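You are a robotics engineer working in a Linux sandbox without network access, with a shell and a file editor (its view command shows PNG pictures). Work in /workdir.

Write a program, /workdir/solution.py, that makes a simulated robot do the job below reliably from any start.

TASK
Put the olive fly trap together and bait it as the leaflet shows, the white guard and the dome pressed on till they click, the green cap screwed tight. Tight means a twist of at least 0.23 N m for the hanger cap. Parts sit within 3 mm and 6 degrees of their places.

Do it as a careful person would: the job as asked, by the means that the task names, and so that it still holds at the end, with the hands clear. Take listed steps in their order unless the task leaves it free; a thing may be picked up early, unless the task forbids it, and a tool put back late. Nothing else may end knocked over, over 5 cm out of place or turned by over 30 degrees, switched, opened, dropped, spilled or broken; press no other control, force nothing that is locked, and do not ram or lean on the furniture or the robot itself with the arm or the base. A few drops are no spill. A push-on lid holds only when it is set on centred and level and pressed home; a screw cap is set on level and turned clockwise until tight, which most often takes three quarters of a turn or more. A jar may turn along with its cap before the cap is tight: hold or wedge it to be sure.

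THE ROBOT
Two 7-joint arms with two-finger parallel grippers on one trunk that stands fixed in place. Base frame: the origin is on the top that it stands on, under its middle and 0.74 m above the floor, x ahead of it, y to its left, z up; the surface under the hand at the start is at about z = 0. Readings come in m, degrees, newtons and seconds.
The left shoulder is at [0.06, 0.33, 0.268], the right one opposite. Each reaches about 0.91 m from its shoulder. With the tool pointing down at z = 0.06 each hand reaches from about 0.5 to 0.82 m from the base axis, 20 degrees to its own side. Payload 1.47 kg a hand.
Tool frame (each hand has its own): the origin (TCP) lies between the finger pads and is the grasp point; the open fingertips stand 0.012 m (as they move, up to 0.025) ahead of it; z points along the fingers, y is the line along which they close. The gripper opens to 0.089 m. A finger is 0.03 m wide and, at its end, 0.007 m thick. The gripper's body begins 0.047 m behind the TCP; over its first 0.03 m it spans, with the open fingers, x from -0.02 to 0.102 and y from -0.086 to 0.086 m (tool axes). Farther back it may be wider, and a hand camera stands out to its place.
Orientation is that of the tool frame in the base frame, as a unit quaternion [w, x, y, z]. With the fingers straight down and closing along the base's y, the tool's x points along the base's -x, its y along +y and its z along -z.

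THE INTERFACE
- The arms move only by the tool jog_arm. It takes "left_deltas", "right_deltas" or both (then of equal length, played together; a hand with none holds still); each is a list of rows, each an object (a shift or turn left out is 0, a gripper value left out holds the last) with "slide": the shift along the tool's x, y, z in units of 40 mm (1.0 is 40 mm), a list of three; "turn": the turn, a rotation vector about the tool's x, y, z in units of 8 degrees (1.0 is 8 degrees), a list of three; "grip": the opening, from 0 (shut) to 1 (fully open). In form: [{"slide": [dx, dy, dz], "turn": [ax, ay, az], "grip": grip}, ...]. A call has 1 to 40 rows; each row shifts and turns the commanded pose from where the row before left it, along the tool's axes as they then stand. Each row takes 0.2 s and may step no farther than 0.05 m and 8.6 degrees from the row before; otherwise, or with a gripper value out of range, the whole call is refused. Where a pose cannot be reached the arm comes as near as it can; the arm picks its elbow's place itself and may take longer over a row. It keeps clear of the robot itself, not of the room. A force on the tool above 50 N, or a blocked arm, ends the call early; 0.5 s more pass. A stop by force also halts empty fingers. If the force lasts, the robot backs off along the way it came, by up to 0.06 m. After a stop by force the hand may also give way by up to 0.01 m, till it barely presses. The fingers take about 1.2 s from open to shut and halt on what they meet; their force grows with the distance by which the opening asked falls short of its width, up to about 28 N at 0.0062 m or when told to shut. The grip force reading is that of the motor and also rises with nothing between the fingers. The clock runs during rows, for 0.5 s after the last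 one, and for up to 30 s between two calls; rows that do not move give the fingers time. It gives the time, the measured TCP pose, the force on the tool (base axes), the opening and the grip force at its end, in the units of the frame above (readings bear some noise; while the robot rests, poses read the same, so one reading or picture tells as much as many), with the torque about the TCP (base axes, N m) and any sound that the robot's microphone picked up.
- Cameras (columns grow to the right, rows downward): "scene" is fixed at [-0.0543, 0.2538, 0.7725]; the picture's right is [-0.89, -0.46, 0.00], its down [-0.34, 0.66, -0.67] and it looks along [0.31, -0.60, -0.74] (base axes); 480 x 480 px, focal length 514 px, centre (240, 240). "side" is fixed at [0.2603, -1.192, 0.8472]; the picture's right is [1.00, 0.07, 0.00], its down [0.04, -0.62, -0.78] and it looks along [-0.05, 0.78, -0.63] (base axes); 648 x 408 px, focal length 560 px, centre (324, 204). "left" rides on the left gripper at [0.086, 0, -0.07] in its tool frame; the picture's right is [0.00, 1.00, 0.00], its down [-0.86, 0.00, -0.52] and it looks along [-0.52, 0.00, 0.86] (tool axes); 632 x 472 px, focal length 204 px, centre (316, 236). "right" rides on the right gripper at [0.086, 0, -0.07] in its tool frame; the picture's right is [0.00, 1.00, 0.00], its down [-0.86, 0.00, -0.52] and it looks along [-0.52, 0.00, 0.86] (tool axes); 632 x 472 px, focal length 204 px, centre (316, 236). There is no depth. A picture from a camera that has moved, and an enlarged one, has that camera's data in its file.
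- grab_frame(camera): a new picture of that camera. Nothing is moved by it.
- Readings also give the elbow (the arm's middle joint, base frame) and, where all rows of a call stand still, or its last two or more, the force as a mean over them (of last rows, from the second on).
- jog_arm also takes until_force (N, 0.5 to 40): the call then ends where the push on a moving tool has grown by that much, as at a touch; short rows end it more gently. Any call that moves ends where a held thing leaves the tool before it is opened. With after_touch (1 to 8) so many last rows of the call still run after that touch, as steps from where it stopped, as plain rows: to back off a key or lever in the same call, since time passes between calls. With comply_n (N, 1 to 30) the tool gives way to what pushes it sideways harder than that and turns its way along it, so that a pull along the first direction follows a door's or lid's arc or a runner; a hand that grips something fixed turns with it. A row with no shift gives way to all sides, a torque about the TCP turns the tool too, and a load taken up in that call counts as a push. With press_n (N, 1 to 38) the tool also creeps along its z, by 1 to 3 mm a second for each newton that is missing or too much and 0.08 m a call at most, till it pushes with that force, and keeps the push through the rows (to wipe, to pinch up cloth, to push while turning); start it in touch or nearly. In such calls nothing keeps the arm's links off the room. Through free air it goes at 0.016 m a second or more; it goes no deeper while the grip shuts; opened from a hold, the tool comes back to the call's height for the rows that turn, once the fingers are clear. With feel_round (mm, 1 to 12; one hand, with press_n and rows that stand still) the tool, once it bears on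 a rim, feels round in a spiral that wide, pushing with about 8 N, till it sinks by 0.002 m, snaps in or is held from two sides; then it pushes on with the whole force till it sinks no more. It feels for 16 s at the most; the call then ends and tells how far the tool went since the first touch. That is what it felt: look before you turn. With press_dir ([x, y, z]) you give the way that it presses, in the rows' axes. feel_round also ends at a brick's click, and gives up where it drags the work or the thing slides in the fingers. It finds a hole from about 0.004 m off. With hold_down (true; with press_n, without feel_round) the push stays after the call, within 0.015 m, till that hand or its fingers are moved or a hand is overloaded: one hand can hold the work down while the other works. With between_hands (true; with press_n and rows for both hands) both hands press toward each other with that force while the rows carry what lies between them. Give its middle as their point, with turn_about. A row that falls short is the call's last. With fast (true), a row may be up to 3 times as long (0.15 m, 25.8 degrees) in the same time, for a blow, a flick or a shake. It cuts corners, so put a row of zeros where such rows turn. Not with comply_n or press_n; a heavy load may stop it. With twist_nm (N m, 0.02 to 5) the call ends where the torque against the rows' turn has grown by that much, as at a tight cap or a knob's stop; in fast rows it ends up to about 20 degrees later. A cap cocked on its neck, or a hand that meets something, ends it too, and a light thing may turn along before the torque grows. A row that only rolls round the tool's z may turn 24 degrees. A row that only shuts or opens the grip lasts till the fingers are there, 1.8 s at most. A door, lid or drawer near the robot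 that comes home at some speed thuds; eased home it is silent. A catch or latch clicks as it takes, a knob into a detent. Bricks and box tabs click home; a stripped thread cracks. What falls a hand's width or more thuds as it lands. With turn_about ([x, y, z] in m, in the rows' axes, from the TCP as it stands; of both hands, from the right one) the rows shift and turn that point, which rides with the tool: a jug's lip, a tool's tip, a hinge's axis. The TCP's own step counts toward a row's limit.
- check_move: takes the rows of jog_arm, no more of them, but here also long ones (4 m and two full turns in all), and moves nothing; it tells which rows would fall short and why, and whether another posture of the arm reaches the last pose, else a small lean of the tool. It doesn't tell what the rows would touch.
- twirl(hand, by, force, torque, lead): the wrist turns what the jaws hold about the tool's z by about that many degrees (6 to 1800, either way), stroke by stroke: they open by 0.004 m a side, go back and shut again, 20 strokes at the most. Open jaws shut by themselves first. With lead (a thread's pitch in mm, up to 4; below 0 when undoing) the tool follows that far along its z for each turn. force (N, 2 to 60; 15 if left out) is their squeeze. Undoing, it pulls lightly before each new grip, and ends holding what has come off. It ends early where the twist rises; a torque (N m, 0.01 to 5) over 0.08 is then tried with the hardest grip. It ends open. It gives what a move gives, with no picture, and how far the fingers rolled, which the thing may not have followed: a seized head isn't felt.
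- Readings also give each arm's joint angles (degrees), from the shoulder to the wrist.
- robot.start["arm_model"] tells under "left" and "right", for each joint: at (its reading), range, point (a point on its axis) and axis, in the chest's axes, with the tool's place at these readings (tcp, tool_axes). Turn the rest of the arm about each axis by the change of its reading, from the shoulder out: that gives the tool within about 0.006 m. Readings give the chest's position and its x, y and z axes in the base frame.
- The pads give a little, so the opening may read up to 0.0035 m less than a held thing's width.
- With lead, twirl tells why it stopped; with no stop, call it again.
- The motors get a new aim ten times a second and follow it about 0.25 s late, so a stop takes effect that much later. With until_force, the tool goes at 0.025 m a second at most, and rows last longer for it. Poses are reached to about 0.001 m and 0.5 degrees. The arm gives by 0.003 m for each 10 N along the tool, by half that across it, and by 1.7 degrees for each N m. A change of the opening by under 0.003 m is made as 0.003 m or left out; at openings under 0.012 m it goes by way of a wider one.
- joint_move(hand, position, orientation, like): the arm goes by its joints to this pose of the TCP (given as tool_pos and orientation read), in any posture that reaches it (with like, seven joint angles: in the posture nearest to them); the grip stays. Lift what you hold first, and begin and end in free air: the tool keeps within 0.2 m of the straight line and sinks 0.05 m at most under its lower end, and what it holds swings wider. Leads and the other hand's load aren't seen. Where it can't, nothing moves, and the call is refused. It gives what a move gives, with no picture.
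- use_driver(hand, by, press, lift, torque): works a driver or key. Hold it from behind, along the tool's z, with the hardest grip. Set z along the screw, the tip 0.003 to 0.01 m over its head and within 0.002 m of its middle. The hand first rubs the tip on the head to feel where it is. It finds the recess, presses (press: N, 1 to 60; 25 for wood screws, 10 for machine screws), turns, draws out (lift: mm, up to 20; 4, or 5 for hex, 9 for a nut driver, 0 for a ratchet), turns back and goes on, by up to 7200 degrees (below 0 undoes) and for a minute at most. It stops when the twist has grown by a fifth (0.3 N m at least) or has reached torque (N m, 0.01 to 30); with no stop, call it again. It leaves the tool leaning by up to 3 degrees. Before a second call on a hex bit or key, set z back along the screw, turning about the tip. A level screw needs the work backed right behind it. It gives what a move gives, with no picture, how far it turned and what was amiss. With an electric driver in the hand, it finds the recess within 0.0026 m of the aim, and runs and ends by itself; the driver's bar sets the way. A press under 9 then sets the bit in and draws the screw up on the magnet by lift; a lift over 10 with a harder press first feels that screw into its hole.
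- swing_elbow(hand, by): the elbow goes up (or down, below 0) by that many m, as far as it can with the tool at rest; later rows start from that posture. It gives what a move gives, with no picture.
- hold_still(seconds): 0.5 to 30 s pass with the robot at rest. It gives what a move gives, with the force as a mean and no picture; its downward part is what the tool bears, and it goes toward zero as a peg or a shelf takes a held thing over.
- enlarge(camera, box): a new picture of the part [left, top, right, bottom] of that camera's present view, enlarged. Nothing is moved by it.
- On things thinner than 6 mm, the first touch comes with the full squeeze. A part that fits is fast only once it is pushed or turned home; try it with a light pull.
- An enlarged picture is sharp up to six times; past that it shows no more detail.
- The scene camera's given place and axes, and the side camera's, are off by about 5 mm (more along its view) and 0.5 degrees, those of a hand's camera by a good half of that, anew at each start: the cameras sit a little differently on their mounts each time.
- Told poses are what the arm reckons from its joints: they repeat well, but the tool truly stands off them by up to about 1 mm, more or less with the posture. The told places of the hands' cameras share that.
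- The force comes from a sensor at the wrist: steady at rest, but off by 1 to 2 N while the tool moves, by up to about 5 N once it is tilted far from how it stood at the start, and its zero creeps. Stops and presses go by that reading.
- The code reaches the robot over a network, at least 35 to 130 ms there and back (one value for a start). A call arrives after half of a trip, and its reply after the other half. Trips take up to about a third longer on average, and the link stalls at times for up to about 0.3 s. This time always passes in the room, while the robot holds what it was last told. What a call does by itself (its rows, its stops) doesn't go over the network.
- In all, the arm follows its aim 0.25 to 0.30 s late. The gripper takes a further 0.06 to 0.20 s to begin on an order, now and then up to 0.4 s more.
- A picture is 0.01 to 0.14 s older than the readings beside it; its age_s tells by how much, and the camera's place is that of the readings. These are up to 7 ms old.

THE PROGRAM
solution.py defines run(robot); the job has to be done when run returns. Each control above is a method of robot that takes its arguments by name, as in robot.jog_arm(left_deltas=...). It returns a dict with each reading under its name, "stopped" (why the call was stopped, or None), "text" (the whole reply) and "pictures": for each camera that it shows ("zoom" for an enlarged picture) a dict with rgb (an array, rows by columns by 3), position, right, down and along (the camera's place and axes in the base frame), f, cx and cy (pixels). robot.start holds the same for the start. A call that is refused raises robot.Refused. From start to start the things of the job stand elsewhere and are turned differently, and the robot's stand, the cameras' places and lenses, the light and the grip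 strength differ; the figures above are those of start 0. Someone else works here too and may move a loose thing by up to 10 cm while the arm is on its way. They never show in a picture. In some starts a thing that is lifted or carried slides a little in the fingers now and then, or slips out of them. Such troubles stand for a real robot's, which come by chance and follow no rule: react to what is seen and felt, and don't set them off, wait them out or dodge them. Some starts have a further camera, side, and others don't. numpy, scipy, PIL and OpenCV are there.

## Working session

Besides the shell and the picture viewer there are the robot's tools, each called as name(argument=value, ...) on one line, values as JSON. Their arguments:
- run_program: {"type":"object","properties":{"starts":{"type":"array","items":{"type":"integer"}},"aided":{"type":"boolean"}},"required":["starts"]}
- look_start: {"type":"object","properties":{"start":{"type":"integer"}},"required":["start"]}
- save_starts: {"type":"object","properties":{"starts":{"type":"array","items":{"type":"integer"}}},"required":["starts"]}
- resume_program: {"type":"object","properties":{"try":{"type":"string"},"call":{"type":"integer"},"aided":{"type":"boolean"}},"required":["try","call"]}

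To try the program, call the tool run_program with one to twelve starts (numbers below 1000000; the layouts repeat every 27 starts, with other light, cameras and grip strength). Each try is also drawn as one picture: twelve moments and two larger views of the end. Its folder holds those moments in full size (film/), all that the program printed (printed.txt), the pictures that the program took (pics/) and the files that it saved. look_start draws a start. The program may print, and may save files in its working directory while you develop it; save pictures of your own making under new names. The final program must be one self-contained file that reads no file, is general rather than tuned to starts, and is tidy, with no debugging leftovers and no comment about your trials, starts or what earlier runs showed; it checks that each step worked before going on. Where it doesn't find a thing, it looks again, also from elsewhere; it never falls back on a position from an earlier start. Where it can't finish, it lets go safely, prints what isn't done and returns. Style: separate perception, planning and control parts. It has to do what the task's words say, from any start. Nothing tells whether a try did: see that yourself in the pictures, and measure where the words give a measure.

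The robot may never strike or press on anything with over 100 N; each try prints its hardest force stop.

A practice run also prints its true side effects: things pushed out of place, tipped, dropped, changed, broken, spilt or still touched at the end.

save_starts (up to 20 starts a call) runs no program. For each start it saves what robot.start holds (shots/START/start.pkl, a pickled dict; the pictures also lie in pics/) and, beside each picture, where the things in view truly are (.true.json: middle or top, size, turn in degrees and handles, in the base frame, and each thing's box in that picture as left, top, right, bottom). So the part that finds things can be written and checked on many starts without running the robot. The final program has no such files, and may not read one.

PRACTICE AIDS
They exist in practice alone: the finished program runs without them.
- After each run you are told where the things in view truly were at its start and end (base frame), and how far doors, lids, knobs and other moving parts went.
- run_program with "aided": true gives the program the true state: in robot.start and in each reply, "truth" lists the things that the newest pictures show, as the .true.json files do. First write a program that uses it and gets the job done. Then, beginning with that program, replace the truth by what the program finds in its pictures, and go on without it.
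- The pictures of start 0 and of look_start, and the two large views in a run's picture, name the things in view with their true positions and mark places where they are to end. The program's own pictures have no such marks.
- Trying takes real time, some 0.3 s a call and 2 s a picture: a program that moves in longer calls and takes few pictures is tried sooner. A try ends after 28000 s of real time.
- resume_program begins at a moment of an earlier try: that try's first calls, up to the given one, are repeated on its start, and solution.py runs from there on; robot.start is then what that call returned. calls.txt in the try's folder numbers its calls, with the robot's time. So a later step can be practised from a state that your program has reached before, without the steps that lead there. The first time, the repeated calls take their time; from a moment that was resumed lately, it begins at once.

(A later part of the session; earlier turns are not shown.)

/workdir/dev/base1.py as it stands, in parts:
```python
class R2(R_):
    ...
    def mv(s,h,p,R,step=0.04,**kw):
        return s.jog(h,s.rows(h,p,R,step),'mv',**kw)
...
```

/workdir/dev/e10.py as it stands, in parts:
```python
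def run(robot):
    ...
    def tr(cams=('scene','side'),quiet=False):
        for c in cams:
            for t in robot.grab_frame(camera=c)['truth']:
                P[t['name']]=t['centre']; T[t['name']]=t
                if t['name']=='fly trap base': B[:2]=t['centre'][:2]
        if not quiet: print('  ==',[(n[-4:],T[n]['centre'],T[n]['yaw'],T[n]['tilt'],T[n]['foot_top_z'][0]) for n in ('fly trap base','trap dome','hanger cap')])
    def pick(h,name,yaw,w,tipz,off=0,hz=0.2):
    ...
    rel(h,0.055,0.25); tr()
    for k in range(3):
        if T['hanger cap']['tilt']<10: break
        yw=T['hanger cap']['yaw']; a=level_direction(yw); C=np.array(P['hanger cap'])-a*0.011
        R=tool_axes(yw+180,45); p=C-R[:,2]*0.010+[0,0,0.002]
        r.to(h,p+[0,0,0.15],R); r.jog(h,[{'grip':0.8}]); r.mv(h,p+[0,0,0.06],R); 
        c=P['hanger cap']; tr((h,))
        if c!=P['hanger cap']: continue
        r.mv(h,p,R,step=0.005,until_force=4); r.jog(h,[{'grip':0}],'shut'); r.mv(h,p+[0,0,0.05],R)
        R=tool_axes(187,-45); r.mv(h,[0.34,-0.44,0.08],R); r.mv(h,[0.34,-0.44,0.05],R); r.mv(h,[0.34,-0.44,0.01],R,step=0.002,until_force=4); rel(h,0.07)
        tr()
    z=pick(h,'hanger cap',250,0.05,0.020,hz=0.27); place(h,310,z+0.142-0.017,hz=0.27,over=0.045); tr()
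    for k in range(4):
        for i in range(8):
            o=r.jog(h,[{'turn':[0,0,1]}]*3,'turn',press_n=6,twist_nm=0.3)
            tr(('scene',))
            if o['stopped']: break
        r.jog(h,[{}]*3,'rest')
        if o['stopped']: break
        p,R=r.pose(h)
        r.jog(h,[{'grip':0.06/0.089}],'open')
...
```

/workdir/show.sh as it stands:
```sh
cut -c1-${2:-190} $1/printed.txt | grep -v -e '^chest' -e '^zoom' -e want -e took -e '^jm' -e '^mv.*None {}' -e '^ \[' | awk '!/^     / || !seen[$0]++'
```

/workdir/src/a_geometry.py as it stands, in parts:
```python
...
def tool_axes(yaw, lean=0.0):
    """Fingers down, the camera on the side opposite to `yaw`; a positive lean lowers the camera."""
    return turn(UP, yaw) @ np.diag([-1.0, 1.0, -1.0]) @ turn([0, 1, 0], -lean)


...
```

```bash
cd /workdir; ./show.sh runs/016_start0 230 | head -70
```

```text
  == [('base', [0.275, -0.156, 0.021], -170.0, 0, 0.0), ('dome', [0.332, -0.349, 0.054], 179.0, 0, 0.0), (' cap', [0.251, -0.485, 0.025], 7.0, 90, 0.0)]
  == [('base', [0.275, -0.156, 0.021], -170.0, 0, 0.0), ('dome', [0.332, -0.349, 0.054], 179.0, 0, 0.0), (' cap', [0.251, -0.485, 0.025], 7.0, 90, 0.0)]
shut [0.3321, -0.3498, 0.1167] F [-0.2, 0.2, 0.1] T [0.01, -0.04, 0.0] w 0.04 28.4 q7 -24.1 None {}
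  == [('base', [0.275, -0.156, 0.021], -170.0, 0, 0.0), ('dome', [0.276, -0.156, 0.158], 179.0, 0, 0.103), (' cap', [0.251, -0.485, 0.025], 7.0, 90, 0.0)]
mv [0.2761, -0.1561, 0.1479] F [-0.2, 0.2, 0.9] T [0.0, -0.04, 0.0] w 0.04 27.7 q7 18.2 stopped in row 12 (right hand): the force on the tool changed by as mu {}
expected z 0.1511149607451311
open [0.2761, -0.1561, 0.1479] F [-0.1, 0.4, 0.5] T [-0.04, -0.03, 0.0] w 0.0596 0.0 q7 18.2 None {}
narrow [0.2757, -0.156, 0.1783] F [-0.3, 0.2, 0.1] T [-0.02, -0.04, 0.0] w 0.0196 0.1 q7 18.1 None {}
mv [0.2761, -0.1558, 0.1646] F [-0.3, -0.3, 0.6] T [0.06, -0.01, 0.0] w 0.0196 0.1 q7 18.0 stopped in row 9 (right hand): the force on the tool changed by as muc {}
push 22 [0.2765, -0.1545, 0.1645] F [-0.3, -0.4, 1.6] T [0.05, -0.03, 0.0] w 0.0196 0.0 q7 18.2 stopped in row 9 (right hand): the force on the tool changed by as muc {}
push 28 [0.2783, -0.1538, 0.1635] F [-0.1, -0.1, 0.0] T [0.02, -0.02, 0.0] w 0.0196 0.0 q7 18.0 stopped in row 11 (right hand): the force on the tool changed by as mu {'heard': 'snap'}
open [0.278, -0.1539, 0.1739] F [0.0, -0.4, 0.2] T [0.07, 0.0, 0.0] w 0.0547 0.0 q7 18.0 None {}
  == [('base', [0.279, -0.155, 0.021], -170.0, 0, 0.0), ('dome', [0.279, -0.155, 0.084], 179.0, 0, 0.03), (' cap', [0.251, -0.485, 0.025], 7.0, 90, 0.0)]
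  == [('base', [0.279, -0.155, 0.021], -170.0, 0, 0.0), ('dome', [0.279, -0.155, 0.084], 179.0, 0, 0.03), (' cap', [0.251, -0.485, 0.025], 7.0, 90, 0.0)]
shut [0.2471, -0.4848, 0.0347] F [0.2, -0.2, 0.7] T [0.02, -0.01, -0.02] w 0.0504 27.4 q7 -13.1 None {}
mv [0.2471, -0.4854, 0.0842] F [0.1, 0.1, 0.1] T [0.0, 0.01, 0.0] w 0.0311 1.5 q7 -15.8 stopped in row 1 (right hand): the held thing left the tool; the comma {}
mv [0.3402, -0.44, 0.028] F [0.5, -0.2, 0.1] T [-0.01, 0.02, 0.0] w 0.0 22.8 q7 25.6 stopped in row 13 (right hand): the force on the tool changed by as mu {}
open [0.34, -0.4404, 0.0277] F [0.6, -0.1, -0.1] T [0.01, 0.06, 0.02] w 0.0704 0.0 q7 25.6 None {}
  == [('base', [0.279, -0.155, 0.021], -170.0, 0, 0.0), ('dome', [0.279, -0.155, 0.084], 179.0, 0, 0.03), (' cap', [0.221, -0.503, 0.025], -77.0, 90, -0.009)]
  == [('base', [0.279, -0.155, 0.021], -170.0, 0, 0.0), ('dome', [0.279, -0.155, 0.084], 179.0, 0, 0.03), (' cap', [0.221, -0.503, 0.025], -77.0, 90, -0.009)]
shut [0.2199, -0.4995, 0.0351] F [0.5, -0.5, 0.9] T [0.01, 0.04, 0.04] w 0.0641 28.5 q7 7.6 None {}
mv [0.3405, -0.4404, 0.0682] F [0.7, 0.0, -0.5] T [0.02, 0.04, 0.01] w 0.0641 27.6 q7 -31.9 None {'right hand out of reach, approached as far as the arm can': "row 1 (row 1: the arm would meet the robot's body; short by 0.018 m an
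open [0.3401, -0.4407, 0.0641] F [0.7, 0.5, -0.2] T [-0.04, 0.05, -0.03] w 0.07 0.0 q7 -17.2 None {}
  == [('base', [0.279, -0.155, 0.021], -170.0, 0, 0.0), ('dome', [0.279, -0.155, 0.084], 179.0, 0, 0.03), (' cap', [0.338, -0.422, 0.022], 166.0, 133, -0.022)]
REFUSED it found no way there; nothing moved
  == [('base', [0.279, -0.155, 0.021], -170.0, 0, 0.0), ('dome', [0.279, -0.155, 0.084], 179.0, 0, 0.03), (' cap', [0.338, -0.422, 0.022], 166.0, 133, -0.022)]
mv [0.3423, -0.4228, 0.0516] F [0.6, 0.0, -0.5] T [-0.01, 0.01, -0.01] w 0.07 0.1 q7 -128.5 None {'right hand out of reach, approached as far as the arm can': "row 10 (row 10: the arm would meet the robot's body; short by 0.005 m 
shut [0.3422, -0.4227, 0.0516] F [0.5, 0.1, -0.5] T [0.0, -0.02, 0.0] w 0.0419 27.4 q7 -128.5 None {}
mv [0.3406, -0.4404, 0.0278] F [0.8, -0.3, 0.0] T [0.02, 0.05, 0.04] w 0.0419 27.2 q7 -4.4 stopped in row 14 (right hand): the force on the tool changed by as mu {}
open [0.3406, -0.4404, 0.0277] F [0.8, -0.1, -0.2] T [0.02, 0.06, 0.03] w 0.0697 0.1 q7 -4.4 None {}
  == [('base', [0.279, -0.155, 0.021], -170.0, 0, 0.0), ('dome', [0.279, -0.155, 0.084], 179.0, 0, 0.03), (' cap', [0.399, -0.407, 0.025], 48.0, 90, -0.002)]
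  == [('base', [0.279, -0.155, 0.021], -170.0, 0, 0.0), ('dome', [0.279, -0.155, 0.084], 179.0, 0, 0.03), (' cap', [0.399, -0.407, 0.025], 48.0, 90, -0.002)]
shut [0.4023, -0.4076, 0.0483] F [-0.7, -0.1, 1.2] T [0.04, 0.04, 0.0] w 0.04 27.5 q7 -83.0 stopped in row 1 (right hand): the held thing left the tool; the comma {}
  == [('base', [0.279, -0.155, 0.021], -170.0, 0, 0.0), ('dome', [0.279, -0.155, 0.084], 179.0, 0, 0.03), (' cap', [0.281, -0.149, 0.247], 133.0, 109, 0.212)]
mv [0.2798, -0.1545, 0.1825] F [-0.1, 0.0, 0.0] T [-0.06, 0.01, 0.0] w 0.0392 25.2 q7 -91.4 stopped in row 18 (right hand): the force on the tool changed by as mu {}
expected z 0.1677579831865465
  == [('base', [0.279, -0.154, 0.021], -170.0, 0, 0.0), ('dome', [0.279, -0.154, 0.084], 179.0, 0, 0.03), (' cap', [0.282, -0.149, 0.159], 133.0, 109, 0.124)]
turn [0.2802, -0.1542, 0.1811] F [1.2, -0.1, 3.5] T [0.01, 0.01, 0.01] w 0.0392 25.4 q7 -70.1 None {}
  == [('base', [0.281, -0.151, 0.021], -171.0, 0, 0.0), ('dome', [0.281, -0.151, 0.084], 178.0, 0, 0.03), (' cap', [0.285, -0.15, 0.158], 109.0, 109, 0.123)]
turn [0.2805, -0.1536, 0.1809] F [-0.8, -0.3, 5.9] T [-0.02, 0.04, 0.02] w 0.0392 25.8 q7 -48.5 None {}
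  == [('base', [0.283, -0.151, 0.021], -173.0, 0, 0.0), ('dome', [0.283, -0.151, 0.084], 176.0, 0, 0.03), (' cap', [0.286, -0.152, 0.158], 85.0, 109, 0.123)]
turn [0.2807, -0.1541, 0.1811] F [-0.4, -0.4, 6.3] T [0.03, 0.01, 0.01] w 0.0392 25.7 q7 -27.7 None {}
  == [('base', [0.282, -0.152, 0.021], -176.0, 0, 0.0), ('dome', [0.282, -0.152, 0.084], 172.0, 0, 0.03), (' cap', [0.287, -0.155, 0.158], 61.0, 109, 0.123)]
turn [0.2807, -0.1541, 0.1809] F [0.5, 0.6, 5.6] T [0.07, 0.05, 0.0] w 0.0392 25.5 q7 -6.6 None {}
  == [('base', [0.284, -0.154, 0.021], -179.0, 0, 0.0), ('dome', [0.284, -0.154, 0.084], 170.0, 0, 0.03), (' cap', [0.286, -0.157, 0.158], 37.0, 110, 0.122)]
turn [0.2807, -0.1539, 0.1811] F [1.5, 0.1, 5.1] T [-0.03, -0.05, 0.02] w 0.0392 25.7 q7 14.6 None {}
  == [('base', [0.284, -0.154, 0.021], 176.0, 0, 0.0), ('dome', [0.284, -0.154, 0.084], 165.0, 0, 0.03), (' cap', [0.284, -0.159, 0.158], 13.0, 109, 0.123)]
turn [0.2801, -0.1541, 0.1809] F [0.0, 0.1, 6.0] T [0.02, -0.05, 0.02] w 0.0392 25.3 q7 35.6 None {}
  == [('base', [0.282, -0.156, 0.021], 175.0, 0, 0.0), ('dome', [0.282, -0.156, 0.084], 163.0, 0, 0.03), (' cap', [0.281, -0.16, 0.158], -11.0, 110, 0.122)]
turn [0.2806, -0.1538, 0.181] F [1.5, 0.2, 5.2] T [0.0, -0.07, -0.02] w 0.0392 25.5 q7 56.2 None {}
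  == [('base', [0.282, -0.156, 0.021], 172.0, 0, 0.0), ('dome', [0.282, -0.156, 0.084], 160.0, 0, 0.03), (' cap', [0.279, -0.159, 0.158], -35.0, 110, 0.123)]
turn [0.2803, -0.154, 0.1809] F [1.1, 0.8, 4.8] T [-0.04, -0.04, 0.03] w 0.0392 24.7 q7 77.2 None {}
  == [('base', [0.281, -0.156, 0.021], 169.0, 0, 0.0), ('dome', [0.28, -0.156, 0.084], 157.0, 0, 0.03), (' cap', [0.277, -0.159, 0.158], -59.0, 110, 0.122)]
rest [0.2803, -0.154, 0.1809] F [1.0, 0.5, 5.0] T [0.01, -0.03, 0.01] w 0.0392 26.1 q7 77.1 None {}
open [0.28, -0.1542, 0.1809] F [0.1, 0.0, -0.1] T [0.01, 0.02, 0.0] w 0.0599 0.1 q7 77.2 None {}
back [0.2789, -0.1545, 0.1775] F [0.4, 0.3, 0.2] T [-0.01, 0.04, 0.0] w 0.0599 0.2 q7 -90.2 None {}
shut [0.2809, -0.1538, 0.1814] F [0.2, 0.2, 0.3] T [0.01, 0.08, 0.0] w 0.0396 25.9 q7 -89.9 None {}
turn [0.2818, -0.153, 0.181] F [0.9, 0.4, 6.6] T [-0.1, -0.08, 0.09] w 0.0396 25.6 q7 -68.6 None {}
  == [('base', [0.283, -0.158, 0.021], 168.0, 0, 0.0), ('dome', [0.283, -0.158, 0.084], 156.0, 0, 0.03), (' cap', [0.287, -0.158, 0.158], 91.0, 113, 0.116)]
turn [0.2816, -0.1534, 0.1807] F [1.2, 0.3, 5.1] T [0.0, -0.06, 0.0] w 0.0396 24.8 q7 -47.5 None {}
  == [('base', [0.282, -0.159, 0.021], 166.0, 0, 0.0), ('dome', [0.281, -0.159, 0.084], 154.0, 0, 0.03), (' cap', [0.285, -0.16, 0.158], 67.0, 113, 0.116)]
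turn [0.2815, -0.1535, 0.1809] F [-0.4, -2.8, 9.8] T [-0.06, 0.05, 0.02] w 0.0396 25.2 q7 -26.1 None {}
  == [('base', [0.279, -0.159, 0.021], 160.0, 0, 0.0), ('dome', [0.279, -0.159, 0.084], 149.0, 0, 0.03), (' cap', [0.282, -0.161, 0.158], 43.0, 113, 0.116)]
turn [0.2824, -0.1539, 0.1806] F [0.9, -0.8, 6.5] T [-0.01, 0.12, 0.06] w 0.0396 25.0 q7 -5.2 None {}
  == [('base', [0.277, -0.157, 0.021], 157.0, 0, 0.0), ('dome', [0.277, -0.157, 0.084], 145.0, 0, 0.03), (' cap', [0.279, -0.161, 0.158], 19.0, 113, 0.116)]
turn [0.2809, -0.1541, 0.1808] F [-1.6, -1.8, 8.3] T [-0.08, 0.12, 0.0] w 0.0396 25.0 q7 15.7 None {}
  == [('base', [0.276, -0.155, 0.021], 153.0, 0, 0.0), ('dome', [0.276, -0.155, 0.084], 142.0, 0, 0.03), (' cap', [0.276, -0.159, 0.158], -5.0, 113, 0.116)]
turn [0.2814, -0.1542, 0.1811] F [0.3, -1.0, 6.6] T [-0.01, 0.16, 0.03] w 0.0396 25.3 q7 36.5 None {}
  == [('base', [0.276, -0.153, 0.021], 147.0, 0, 0.0), ('dome', [0.276, -0.153, 0.084], 135.0, 0, 0.03), (' cap', [0.274, -0.156, 0.158], -29.0, 114, 0.116)]
turn [0.2809, -0.154, 0.1804] F [0.3, -0.4, 4.8] T [0.02, 0.1, 0.03] w 0.0396 25.0 q7 57.8 None {}
```

View /workdir/runs/016_start0/film.png

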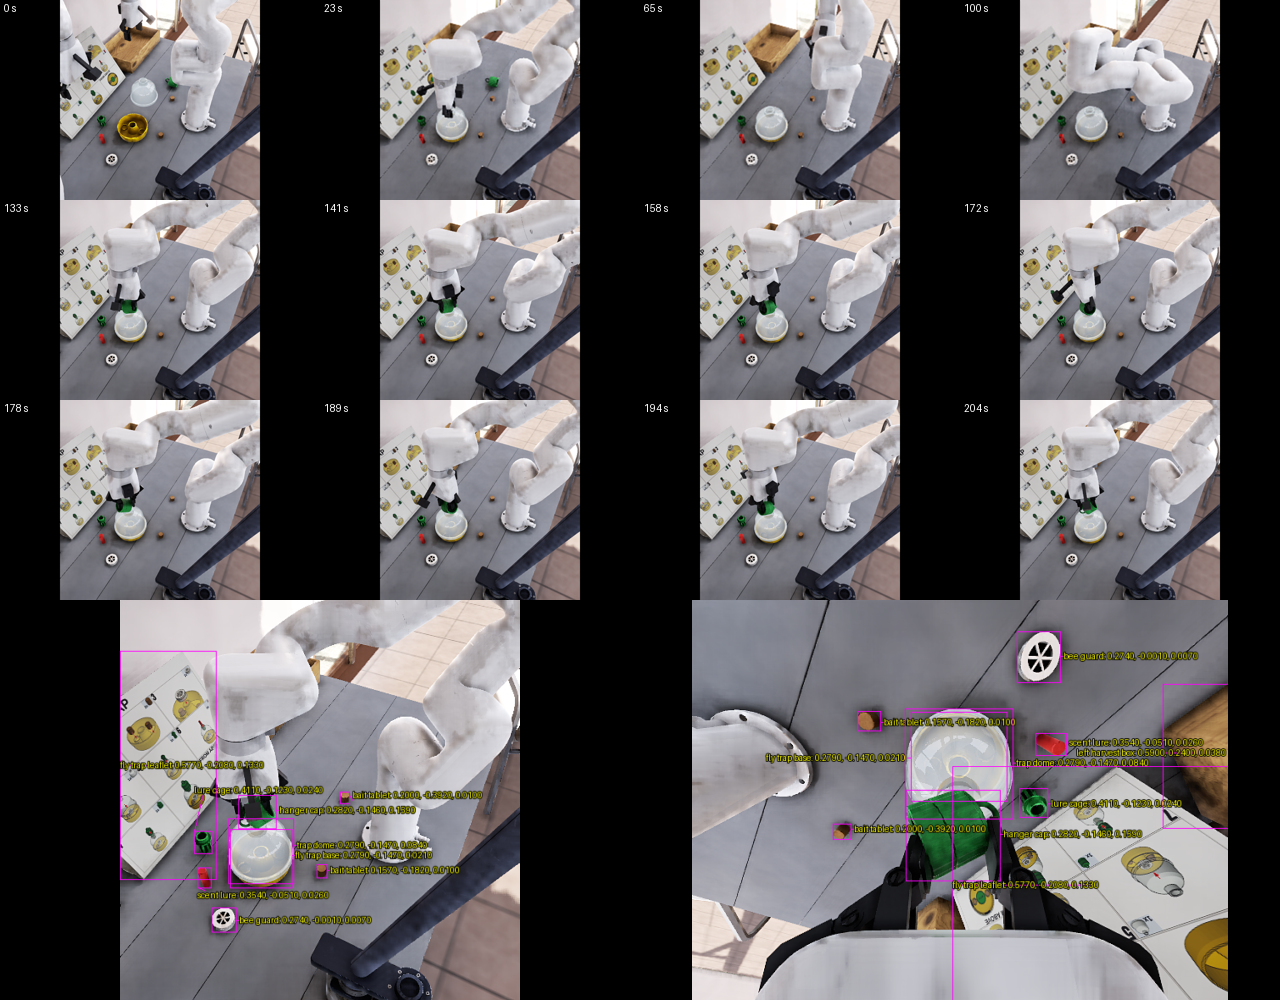

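```bash
cd /workdir; python - <<'EOF'
s=open('dev/e10.py').read()
s=s.replace("        for c in cams:\n","        for c in cams:\n            if c not in robot.start['pictures']: continue\n")
s=s.replace("r.mv(h,p+[0,0,0.05],R)\n        R=tool_axes(187,-45); r.mv(h,[0.34,-0.44,0.08],R);","r.mv(h,p+[0,0,0.05],R)\n        if r.last['stopped']: return\n        R=tool_axes(187,-45); r.mv(h,[0.36,-0.44,0.08],R)\n        if r.last['stopped']: return\n       ")
s=s.replace("[0.34,-0.44,","[0.36,-0.44,")
s=s.replace("z=pick(h,'hanger cap',250,0.05,0.020,hz=0.27); place","assert T['hanger cap']['tilt']<10\n    z=pick(h,'hanger cap',250,0.05,0.020,hz=0.27); place")
s=s.replace("for n in ('fly trap base','trap dome','hanger cap')])","for n in ('fly trap base','trap dome','hanger cap') if n in T])")
open('dev/e10.py','w').write(s)
EOF
sed -n 42,58p dev/e10.py; cat src/a_geometry.py dev/base0.py dev/base1.py dev/e10.py > solution.py; python -c "import solution"
```

```text
        except AssertionError: tr()
    push(h,0.02)
    rel(h,0.055,0.25); tr()
    for k in range(3):
        if T['hanger cap']['tilt']<10: break
        yw=T['hanger cap']['yaw']; a=level_direction(yw); C=np.array(P['hanger cap'])-a*0.011
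        R=tool_axes(yw+180,45); p=C-R[:,2]*0.010+[0,0,0.002]
        r.to(h,p+[0,0,0.15],R); r.jog(h,[{'grip':0.8}]); r.mv(h,p+[0,0,0.06],R); 
        c=P['hanger cap']; tr((h,))
        if c!=P['hanger cap']: continue
        r.mv(h,p,R,step=0.005,until_force=4); r.jog(h,[{'grip':0}],'shut'); r.mv(h,p+[0,0,0.05],R)
        if r.last['stopped']: return
        R=tool_axes(187,-45); r.mv(h,[0.36,-0.44,0.08],R)
        if r.last['stopped']: return
        r.mv(h,[0.36,-0.44,0.05],R); r.mv(h,[0.36,-0.44,0.01],R,step=0.002,until_force=4); rel(h,0.07)
        tr()
    assert T['hanger cap']['tilt']<10
```

run_program(starts=[27,54,81], aided=true)

```text
start 27: the program ran to its end; ended at 152 s after 144 calls; force stops 0; side effects: trap top is still touched; picture: runs/017_start27/film.png
truly, at the start (base frame, m): fly trap base middle [0.275, -0.156, 0.021], turned -170.0 degrees; bait tablet middle [0.201, -0.392, 0.01], turned 172.0 degrees; bait tablet middle [0.157, -0.182, 0.01], turned -30.0 degrees; lure cage middle [0.411, -0.122, 0.024], turned -59.0 degrees; scent lure middle [0.354, -0.051, 0.026], turned 86.0 degrees; bee guard middle [0.274, -0.001, 0.007], turned -111.0 degrees; trap dome middle [0.332, -0.349, 0.054], turned 179.0 degrees; hanger cap middle [0.251, -0.485, 0.025], turned 8.0 degrees; fly trap leaflet middle [0.577, -0.208, 0.133], turned -88.0 degrees; left harvest box middle [0.59, 0.24, 0.038], turned -92.0 degrees; right harvest box middle [0.59, -0.64, 0.038], turned -88.0 degrees
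truly, at the end (base frame, m): fly trap base middle [0.282, -0.152, 0.021], turned 131.0 degrees; bait tablet middle [0.201, -0.392, 0.01], turned 172.0 degrees; bait tablet middle [0.157, -0.182, 0.01], turned -30.0 degrees; lure cage middle [0.411, -0.122, 0.024], turned -59.0 degrees; scent lure middle [0.354, -0.051, 0.026], turned 86.0 degrees; bee guard middle [0.274, -0.001, 0.007], turned -111.0 degrees; trap dome middle [0.282, -0.152, 0.084], turned 120.0 degrees; hanger cap middle [0.282, -0.152, 0.159], turned -161.0 degrees; fly trap leaflet middle [0.577, -0.208, 0.133], turned -88.0 degrees; left harvest box middle [0.59, 0.24, 0.038], turned -92.0 degrees
0.0499 26.8 q7 -67.2 None {}
  == [('base', [0.282, -0.151, 0.021], 175.0, 0, 0.0), ('dome', [0.282, -0.151, 0.084], 164.0, 0, 0.03), (' cap', [0.282, -0.151, 0.16], 6.0, 0, 0.127)]
turn [0.2816, -0.1518, 0.1711] F [-1.1, -0.7, 7.5] T [0.0, 0.04, 0.04] w 0.0499 27.8 q7 -45.8 None {}
  == [('base', [0.282, -0.151, 0.021], 175.0, 0, 0.0), ('dome', [0.282, -0.151, 0.084], 164.0, 0, 0.03), (' cap', [0.282, -0.151, 0.159], -18.0, 0, 0.127)]
turn [0.2822, -0.1518, 0.1709] F [0.0, -0.4, 5.2] T [-0.05, -0.17, 0.03] w 0.0499 27.6 q7 -24.8 None {}
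  == [('base', [0.283, -0.151, 0.021], 174.0, 0, 0.0), ('dome', [0.283, -0.151, 0.084], 163.0, 0, 0.03), (' cap', [0.283, -0.151, 0.159], -42.0, 0, 0.127)]
turn [0.2819, -0.1518, 0.1708] F [-0.1, -0.8, 5.0] T [-0.08, -0.14, 0.03] w 0.0499 27.8 q7 -3.3 None {}
  == [('base', [0.283, -0.151, 0.021], 174.0, 0, 0.0), ('dome', [0.283, -0.151, 0.084], 163.0, 0, 0.03), (' cap', [0.283, -0.151, 0.159], -66.0, 0, 0.126)]
turn [0.282, -0.1515, 0.1706] F [0.4, 0.1, 4.9] T [-0.13, -0.15, 0.03] w 0.0499 27.4 q7 17.7 None {}
  == [('base', [0.283, -0.151, 0.021], 174.0, 0, 0.0), ('dome', [0.283, -0.151, 0.084], 163.0, 0, 0.03), (' cap', [0.283, -0.151, 0.159], -89.0, 0, 0.126)]
turn [0.2828, -0.1523, 0.1703] F [1.3, -1.0, 5.1] T [-0.34, -0.09, 0.11] w 0.0499 26.9 q7 38.8 None {}
  == [('base', [0.284, -0.152, 0.021], 167.0, 0, 0.0), ('dome', [0.284, -0.152, 0.084], 156.0, 0, 0.03), (' cap', [0.283, -0.152, 0.159], -114.0, 0, 0.126)]
turn [0.2817, -0.1522, 0.1703] F [0.5, -1.4, 5.9] T [-0.22, 0.16, 0.1] w 0.0499 27.5 q7 59.6 None {}
  == [('base', [0.282, -0.153, 0.021], 149.0, 0, 0.0), ('dome', [0.282, -0.153, 0.084], 138.0, 0, 0.03), (' cap', [0.282, -0.153, 0.159], -137.0, 0, 0.126)]
turn [0.2817, -0.1522, 0.1701] F [-0.2, -1.4, 6.5] T [-0.22, 0.14, 0.11] w 0.0499 27.4 q7 80.5 None {}
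  == [('base', [0.282, -0.153, 0.021], 130.0, 0, 0.0), ('dome', [0.282, -0.153, 0.084], 119.0, 0, 0.03), (' cap', [0.282, -0.153, 0.159], -162.0, 0, 0.126)]
rest [0.2816, -0.1522, 0.1701] F [0.0, -1.5, 6.1] T [-0.15, 0.19, 0.1] w 0.0499 27.7 q7 80.5 None {}
open [0.2815, -0.1523, 0.1701] F [-0.2, -0.6, 0.1] T [0.1, -0.04, 0.0] w 0.06 0.1 q7 80.5 None {}
back [0.2805, -0.1525, 0.1665] F [-0.3, -0.5, -0.2] T [0.07, -0.03, 0.0] w 0.06 0.1 q7 -88.2 None {}
mv [0.2822, -0.1523, 0.1709] F [-0.3, -0.4, 0.0] T [0.05, -0.04, -0.01] w 0.06 0.2 q7 -88.1 None {}
shut [0.2823, -0.1523, 0.1709] F [-0.2, -0.6, -0.1] T [0.05, -0.02, 0.01] w 0.0499 27.3 q7 -88.4 None {}

start 54: the program crashed; ended at 89 s after 63 calls; force stops 0; side effects: none; picture: runs/017_start54/film.png
truly, at the start (base frame, m): fly trap base middle [0.275, -0.156, 0.021], turned -170.0 degrees; bait tablet middle [0.201, -0.392, 0.01], turned 172.0 degrees; bait tablet middle [0.157, -0.182, 0.01], turned -30.0 degrees; lure cage middle [0.411, -0.122, 0.024], turned -59.0 degrees; scent lure middle [0.354, -0.051, 0.026], turned 86.0 degrees; bee guard middle [0.274, -0.001, 0.007], turned -111.0 degrees; trap dome middle [0.332, -0.349, 0.054], turned 179.0 degrees; hanger cap middle [0.251, -0.485, 0.025], turned 8.0 degrees; fly trap leaflet middle [0.577, -0.208, 0.133], turned -88.0 degrees; left harvest box middle [0.59, 0.24, 0.038], turned -92.0 degrees
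truly, at the end (base frame, m): fly trap base middle [0.276, -0.155, 0.021], turned -170.0 degrees; bait tablet middle [0.201, -0.392, 0.01], turned 172.0 degrees; bait tablet middle [0.157, -0.182, 0.01], turned -30.0 degrees; lure cage middle [0.411, -0.122, 0.024], turned -59.0 degrees; scent lure middle [0.354, -0.051, 0.026], turned 86.0 degrees; bee guard middle [0.274, -0.001, 0.007], turned -111.0 degrees; trap dome middle [0.276, -0.155, 0.084], turned 179.0 degrees; hanger cap middle [0.365, -0.439, 0.025], turned -171.0 degrees; fly trap leaflet middle [0.577, -0.208, 0.133], turned -88.0 degrees; right harvest box middle [0.59, -0.64, 0.038], turned -88.0 degrees; left harvest box middle [0.59, 0.24, 0.038], turned -92.0 degrees
, 0.05, 0.03] w 0.064 27.8 q7 -156.2 None {}
mv [0.3602, -0.4402, 0.025] F [0.2, 0.1, 0.8] T [0.0, 0.04, 0.03] w 0.064 27.3 q7 -163.5 stopped in row 15 (right hand): the force on the tool changed by as mu {}
open [0.3602, -0.4402, 0.0249] F [0.3, -0.3, 0.3] T [0.03, 0.06, 0.03] w 0.07 0.1 q7 -163.5 None {}
mv [0.3602, -0.4404, 0.2004] F [0.1, -0.2, 0.4] T [0.01, 0.04, 0.03] w 0.07 0.1 q7 -85.5 None {}
  == [('base', [0.276, -0.155, 0.021], -170.0, 0, 0.0), ('dome', [0.276, -0.155, 0.084], 179.0, 0, 0.03), (' cap', [0.353, -0.441, 0.025], 8.0, 90, -0.006)]
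  want [-10.5   8.    0.  118.4 -13.   97.  -14.9] True
jm right [ 0.3491 -0.4415  0.1841] [0.3493, -0.4408, 0.1836] [-15.9, 8.1, 5.9, 118.3, -13.5, 97.2, -14.0]
   took 2.6 None
 [0.3492, -0.4415, 0.184] F [-0.1, -0.1, -0.1] T [0.02, 0.0, -0.01] w 0.07 0.0 q7 -14.1 None {}
mv [0.3496, -0.4416, 0.0943] F [0.0, -0.2, -0.3] T [0.01, 0.01, -0.03] w 0.07 0.1 q7 -12.4 None {}
  == [('base', [0.276, -0.155, 0.021], -170.0, 0, 0.0), ('dome', [0.276, -0.155, 0.084], 179.0, 0, 0.03), (' cap', [0.353, -0.441, 0.025], 8.0, 90, -0.006)]
mv [0.3484, -0.4415, 0.0338] F [0.0, -0.1, -0.2] T [0.01, 0.02, -0.01] w 0.07 0.1 q7 -10.7 None {}
shut [0.3485, -0.4412, 0.0341] F [-0.1, 0.0, 0.0] T [0.0, 0.03, 0.0] w 0.064 27.3 q7 -10.8 None {}
mv [0.3487, -0.4414, 0.0844] F [-0.1, -0.2, -0.6] T [0.02, 0.05, -0.03] w 0.064 27.2 q7 -11.9 None {}
mv [0.3594, -0.4402, 0.0801] F [-0.3, -0.1, 0.1] T [-0.01, 0.01, 0.0] w 0.064 27.0 q7 -144.5 None {}
mv [0.3611, -0.4403, 0.0498] F [-0.1, -0.3, 0.0] T [0.02, 0.01, 0.04] w 0.064 27.0 q7 -157.7 None {}
mv [0.3601, -0.4405, 0.0248] F [0.2, -0.3, 0.6] T [0.03, 0.03, 0.03] w 0.064 27.3 q7 -164.1 stopped in row 14 (right hand): the force on the tool changed by as mu {}
open [0.3611, -0.4398, 0.0249] F [0.1, -0.4, 0.5] T [0.02, 0.05, 0.04] w 0.07 0.1 q7 -164.2 None {}
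mv [0.3604, -0.4398, 0.1989] F [0.2, -0.2, 0.6] T [0.0, 0.07, 0.02] w 0.07 0.1 q7 -149.2 None {}
  == [('base', [0.276, -0.155, 0.021], -170.0, 0, 0.0), ('dome', [0.276, -0.155, 0.084], 179.0, 0, 0.03), (' cap', [0.365, -0.439, 0.025], -171.0, 90, -0.005)]
Traceback (most recent call last):
  File "solution.py", line 314, in run
    assert T['hanger cap']['tilt']<10
           ^^^^^^^^^^^^^^^^^^^^^^^^^^
AssertionError

start 81: the program ran to its end; ended at 64 s after 52 calls; force stops 0; side effects: trap top is still touched; picture: runs/017_start81/film.png
truly, at the start (base frame, m): fly trap base middle [0.275, -0.156, 0.021], turned -170.0 degrees; bait tablet middle [0.2, -0.392, 0.01], turned 172.0 degrees; bait tablet middle [0.157, -0.182, 0.01], turned -30.0 degrees; lure cage middle [0.411, -0.123, 0.024], turned -59.0 degrees; scent lure middle [0.354, -0.051, 0.026], turned 86.0 degrees; bee guard middle [0.274, -0.001, 0.007], turned -111.0 degrees; trap dome middle [0.332, -0.349, 0.054], turned 179.0 degrees; hanger cap middle [0.251, -0.485, 0.025], turned 7.0 degrees; right harvest box middle [0.59, -0.64, 0.038], turned -88.0 degrees; fly trap leaflet middle [0.577, -0.208, 0.133], turned -88.0 degrees
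truly, at the end (base frame, m): fly trap base middle [0.278, -0.154, 0.021], turned -170.0 degrees; bait tablet middle [0.2, -0.392, 0.01], turned 172.0 degrees; bait tablet middle [0.157, -0.182, 0.01], turned -30.0 degrees; lure cage middle [0.411, -0.123, 0.024], turned -59.0 degrees; scent lure middle [0.354, -0.051, 0.026], turned 86.0 degrees; bee guard middle [0.274, -0.001, 0.007], turned -111.0 degrees; trap dome middle [0.278, -0.154, 0.084], turned 179.0 degrees; hanger cap middle [0.386, -0.439, 0.023], turned -88.0 degrees; right harvest box middle [0.59, -0.64, 0.038], turned -88.0 degrees; fly trap leaflet middle [0.577, -0.208, 0.133], turned -88.0 degrees; left harvest box middle [0.59, 0.24, 0.038], turned -92.0 degrees
one {}
mv [0.2749, -0.1564, 0.1653] F [-0.1, 0.1, -0.4] T [-0.02, -0.01, 0.0] w 0.04 27.4 q7 18.2 None {}
mv [0.2747, -0.1562, 0.1666] F [-0.1, -0.1, -0.5] T [0.02, -0.02, -0.01] w 0.04 27.1 q7 18.2 None {}
mv [0.2752, -0.1554, 0.1479] F [-0.2, -0.2, 0.7] T [0.08, -0.01, 0.0] w 0.04 27.1 q7 18.1 stopped in row 12 (right hand): the force on the tool changed by as mu {}
expected z 0.1511149607451311
open [0.2752, -0.1554, 0.1479] F [-0.1, -0.1, 0.2] T [0.01, -0.01, 0.0] w 0.0598 0.0 q7 18.1 None {}
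mv [0.2742, -0.1562, 0.178] F [0.0, 0.2, 0.1] T [-0.03, 0.0, 0.0] w 0.0598 0.0 q7 18.0 None {}
narrow [0.2744, -0.156, 0.1778] F [-0.2, 0.0, 0.2] T [0.0, -0.02, 0.0] w 0.0194 0.1 q7 18.0 None {}
mv [0.275, -0.1559, 0.1642] F [-0.1, -0.2, 0.8] T [-0.01, 0.01, 0.0] w 0.0194 0.3 q7 18.0 stopped in row 9 (right hand): the force on the tool changed by as muc {}
push 22 [0.2778, -0.1538, 0.1633] F [0.0, 0.3, -0.1] T [-0.04, 0.0, 0.0] w 0.0194 0.0 q7 18.0 stopped in row 10 (right hand): the force on the tool changed by as mu {'heard': 'snap'}
mv [0.2768, -0.1543, 0.1736] F [0.0, 0.2, 0.0] T [-0.02, -0.01, -0.01] w 0.0194 0.0 q7 18.0 None {}
open [0.2772, -0.154, 0.1734] F [0.0, 0.0, -0.1] T [0.01, 0.0, -0.01] w 0.0547 0.0 q7 18.0 None {}
mv [0.2773, -0.154, 0.2502] F [0.2, 0.1, 0.0] T [-0.01, 0.02, -0.01] w 0.0547 0.0 q7 17.8 None {}
  == [('base', [0.278, -0.154, 0.021], -170.0, 0, 0.0), ('dome', [0.278, -0.154, 0.084], 179.0, 0, 0.03), (' cap', [0.251, -0.485, 0.025], 7.0, 90, 0.0)]
  want [-20.3  -7.6   0.  136.8 -18.9  92.2 -20.8] True
jm right [ 0.2471 -0.4855  0.1841] [0.2463, -0.4862, 0.1835] [-18.7, -7.4, -1.7, 136.8, -19.1, 92.4, -20.7]
   took 2.2 None
 [0.2468, -0.4856, 0.1841] F [0.2, -0.5, 0.6] T [0.07, -0.05, -0.03] w 0.0709 0.1 q7 -20.7 None {}
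mv [0.2476, -0.4854, 0.0938] F [-0.4, 0.0, 0.7] T [0.03, -0.12, 0.02] w 0.0709 0.1 q7 -16.1 None {}
  == [('base', [0.278, -0.154, 0.021], -170.0, 0, 0.0), ('dome', [0.278, -0.154, 0.084], 179.0, 0, 0.03), (' cap', [0.251, -0.485, 0.025], 7.0, 90, 0.0)]
mv [0.2481, -0.4858, 0.0347] F [0.2, 0.1, 0.4] T [0.01, -0.04, 0.03] w 0.0709 0.0 q7 -13.2 None {}
shut [0.2478, -0.4855, 0.0349] F [-0.1, 0.1, 0.7] T [0.02, -0.05, 0.02] w 0.0504 27.5 q7 -13.2 None {}
mv [0.2471, -0.4854, 0.0834] F [-0.1, -0.2, -0.2] T [0.04, -0.02, 0.0] w 0.0504 27.9 q7 -15.7 None {}
mv [0.3588, -0.4402, 0.0838] F [-5.4, 1.1, 9.5] T [0.04, 0.09, 0.03] w 0.0014 19.0 q7 -141.6 stopped in row 12 (right hand): the held thing left the tool; the comm {}
```

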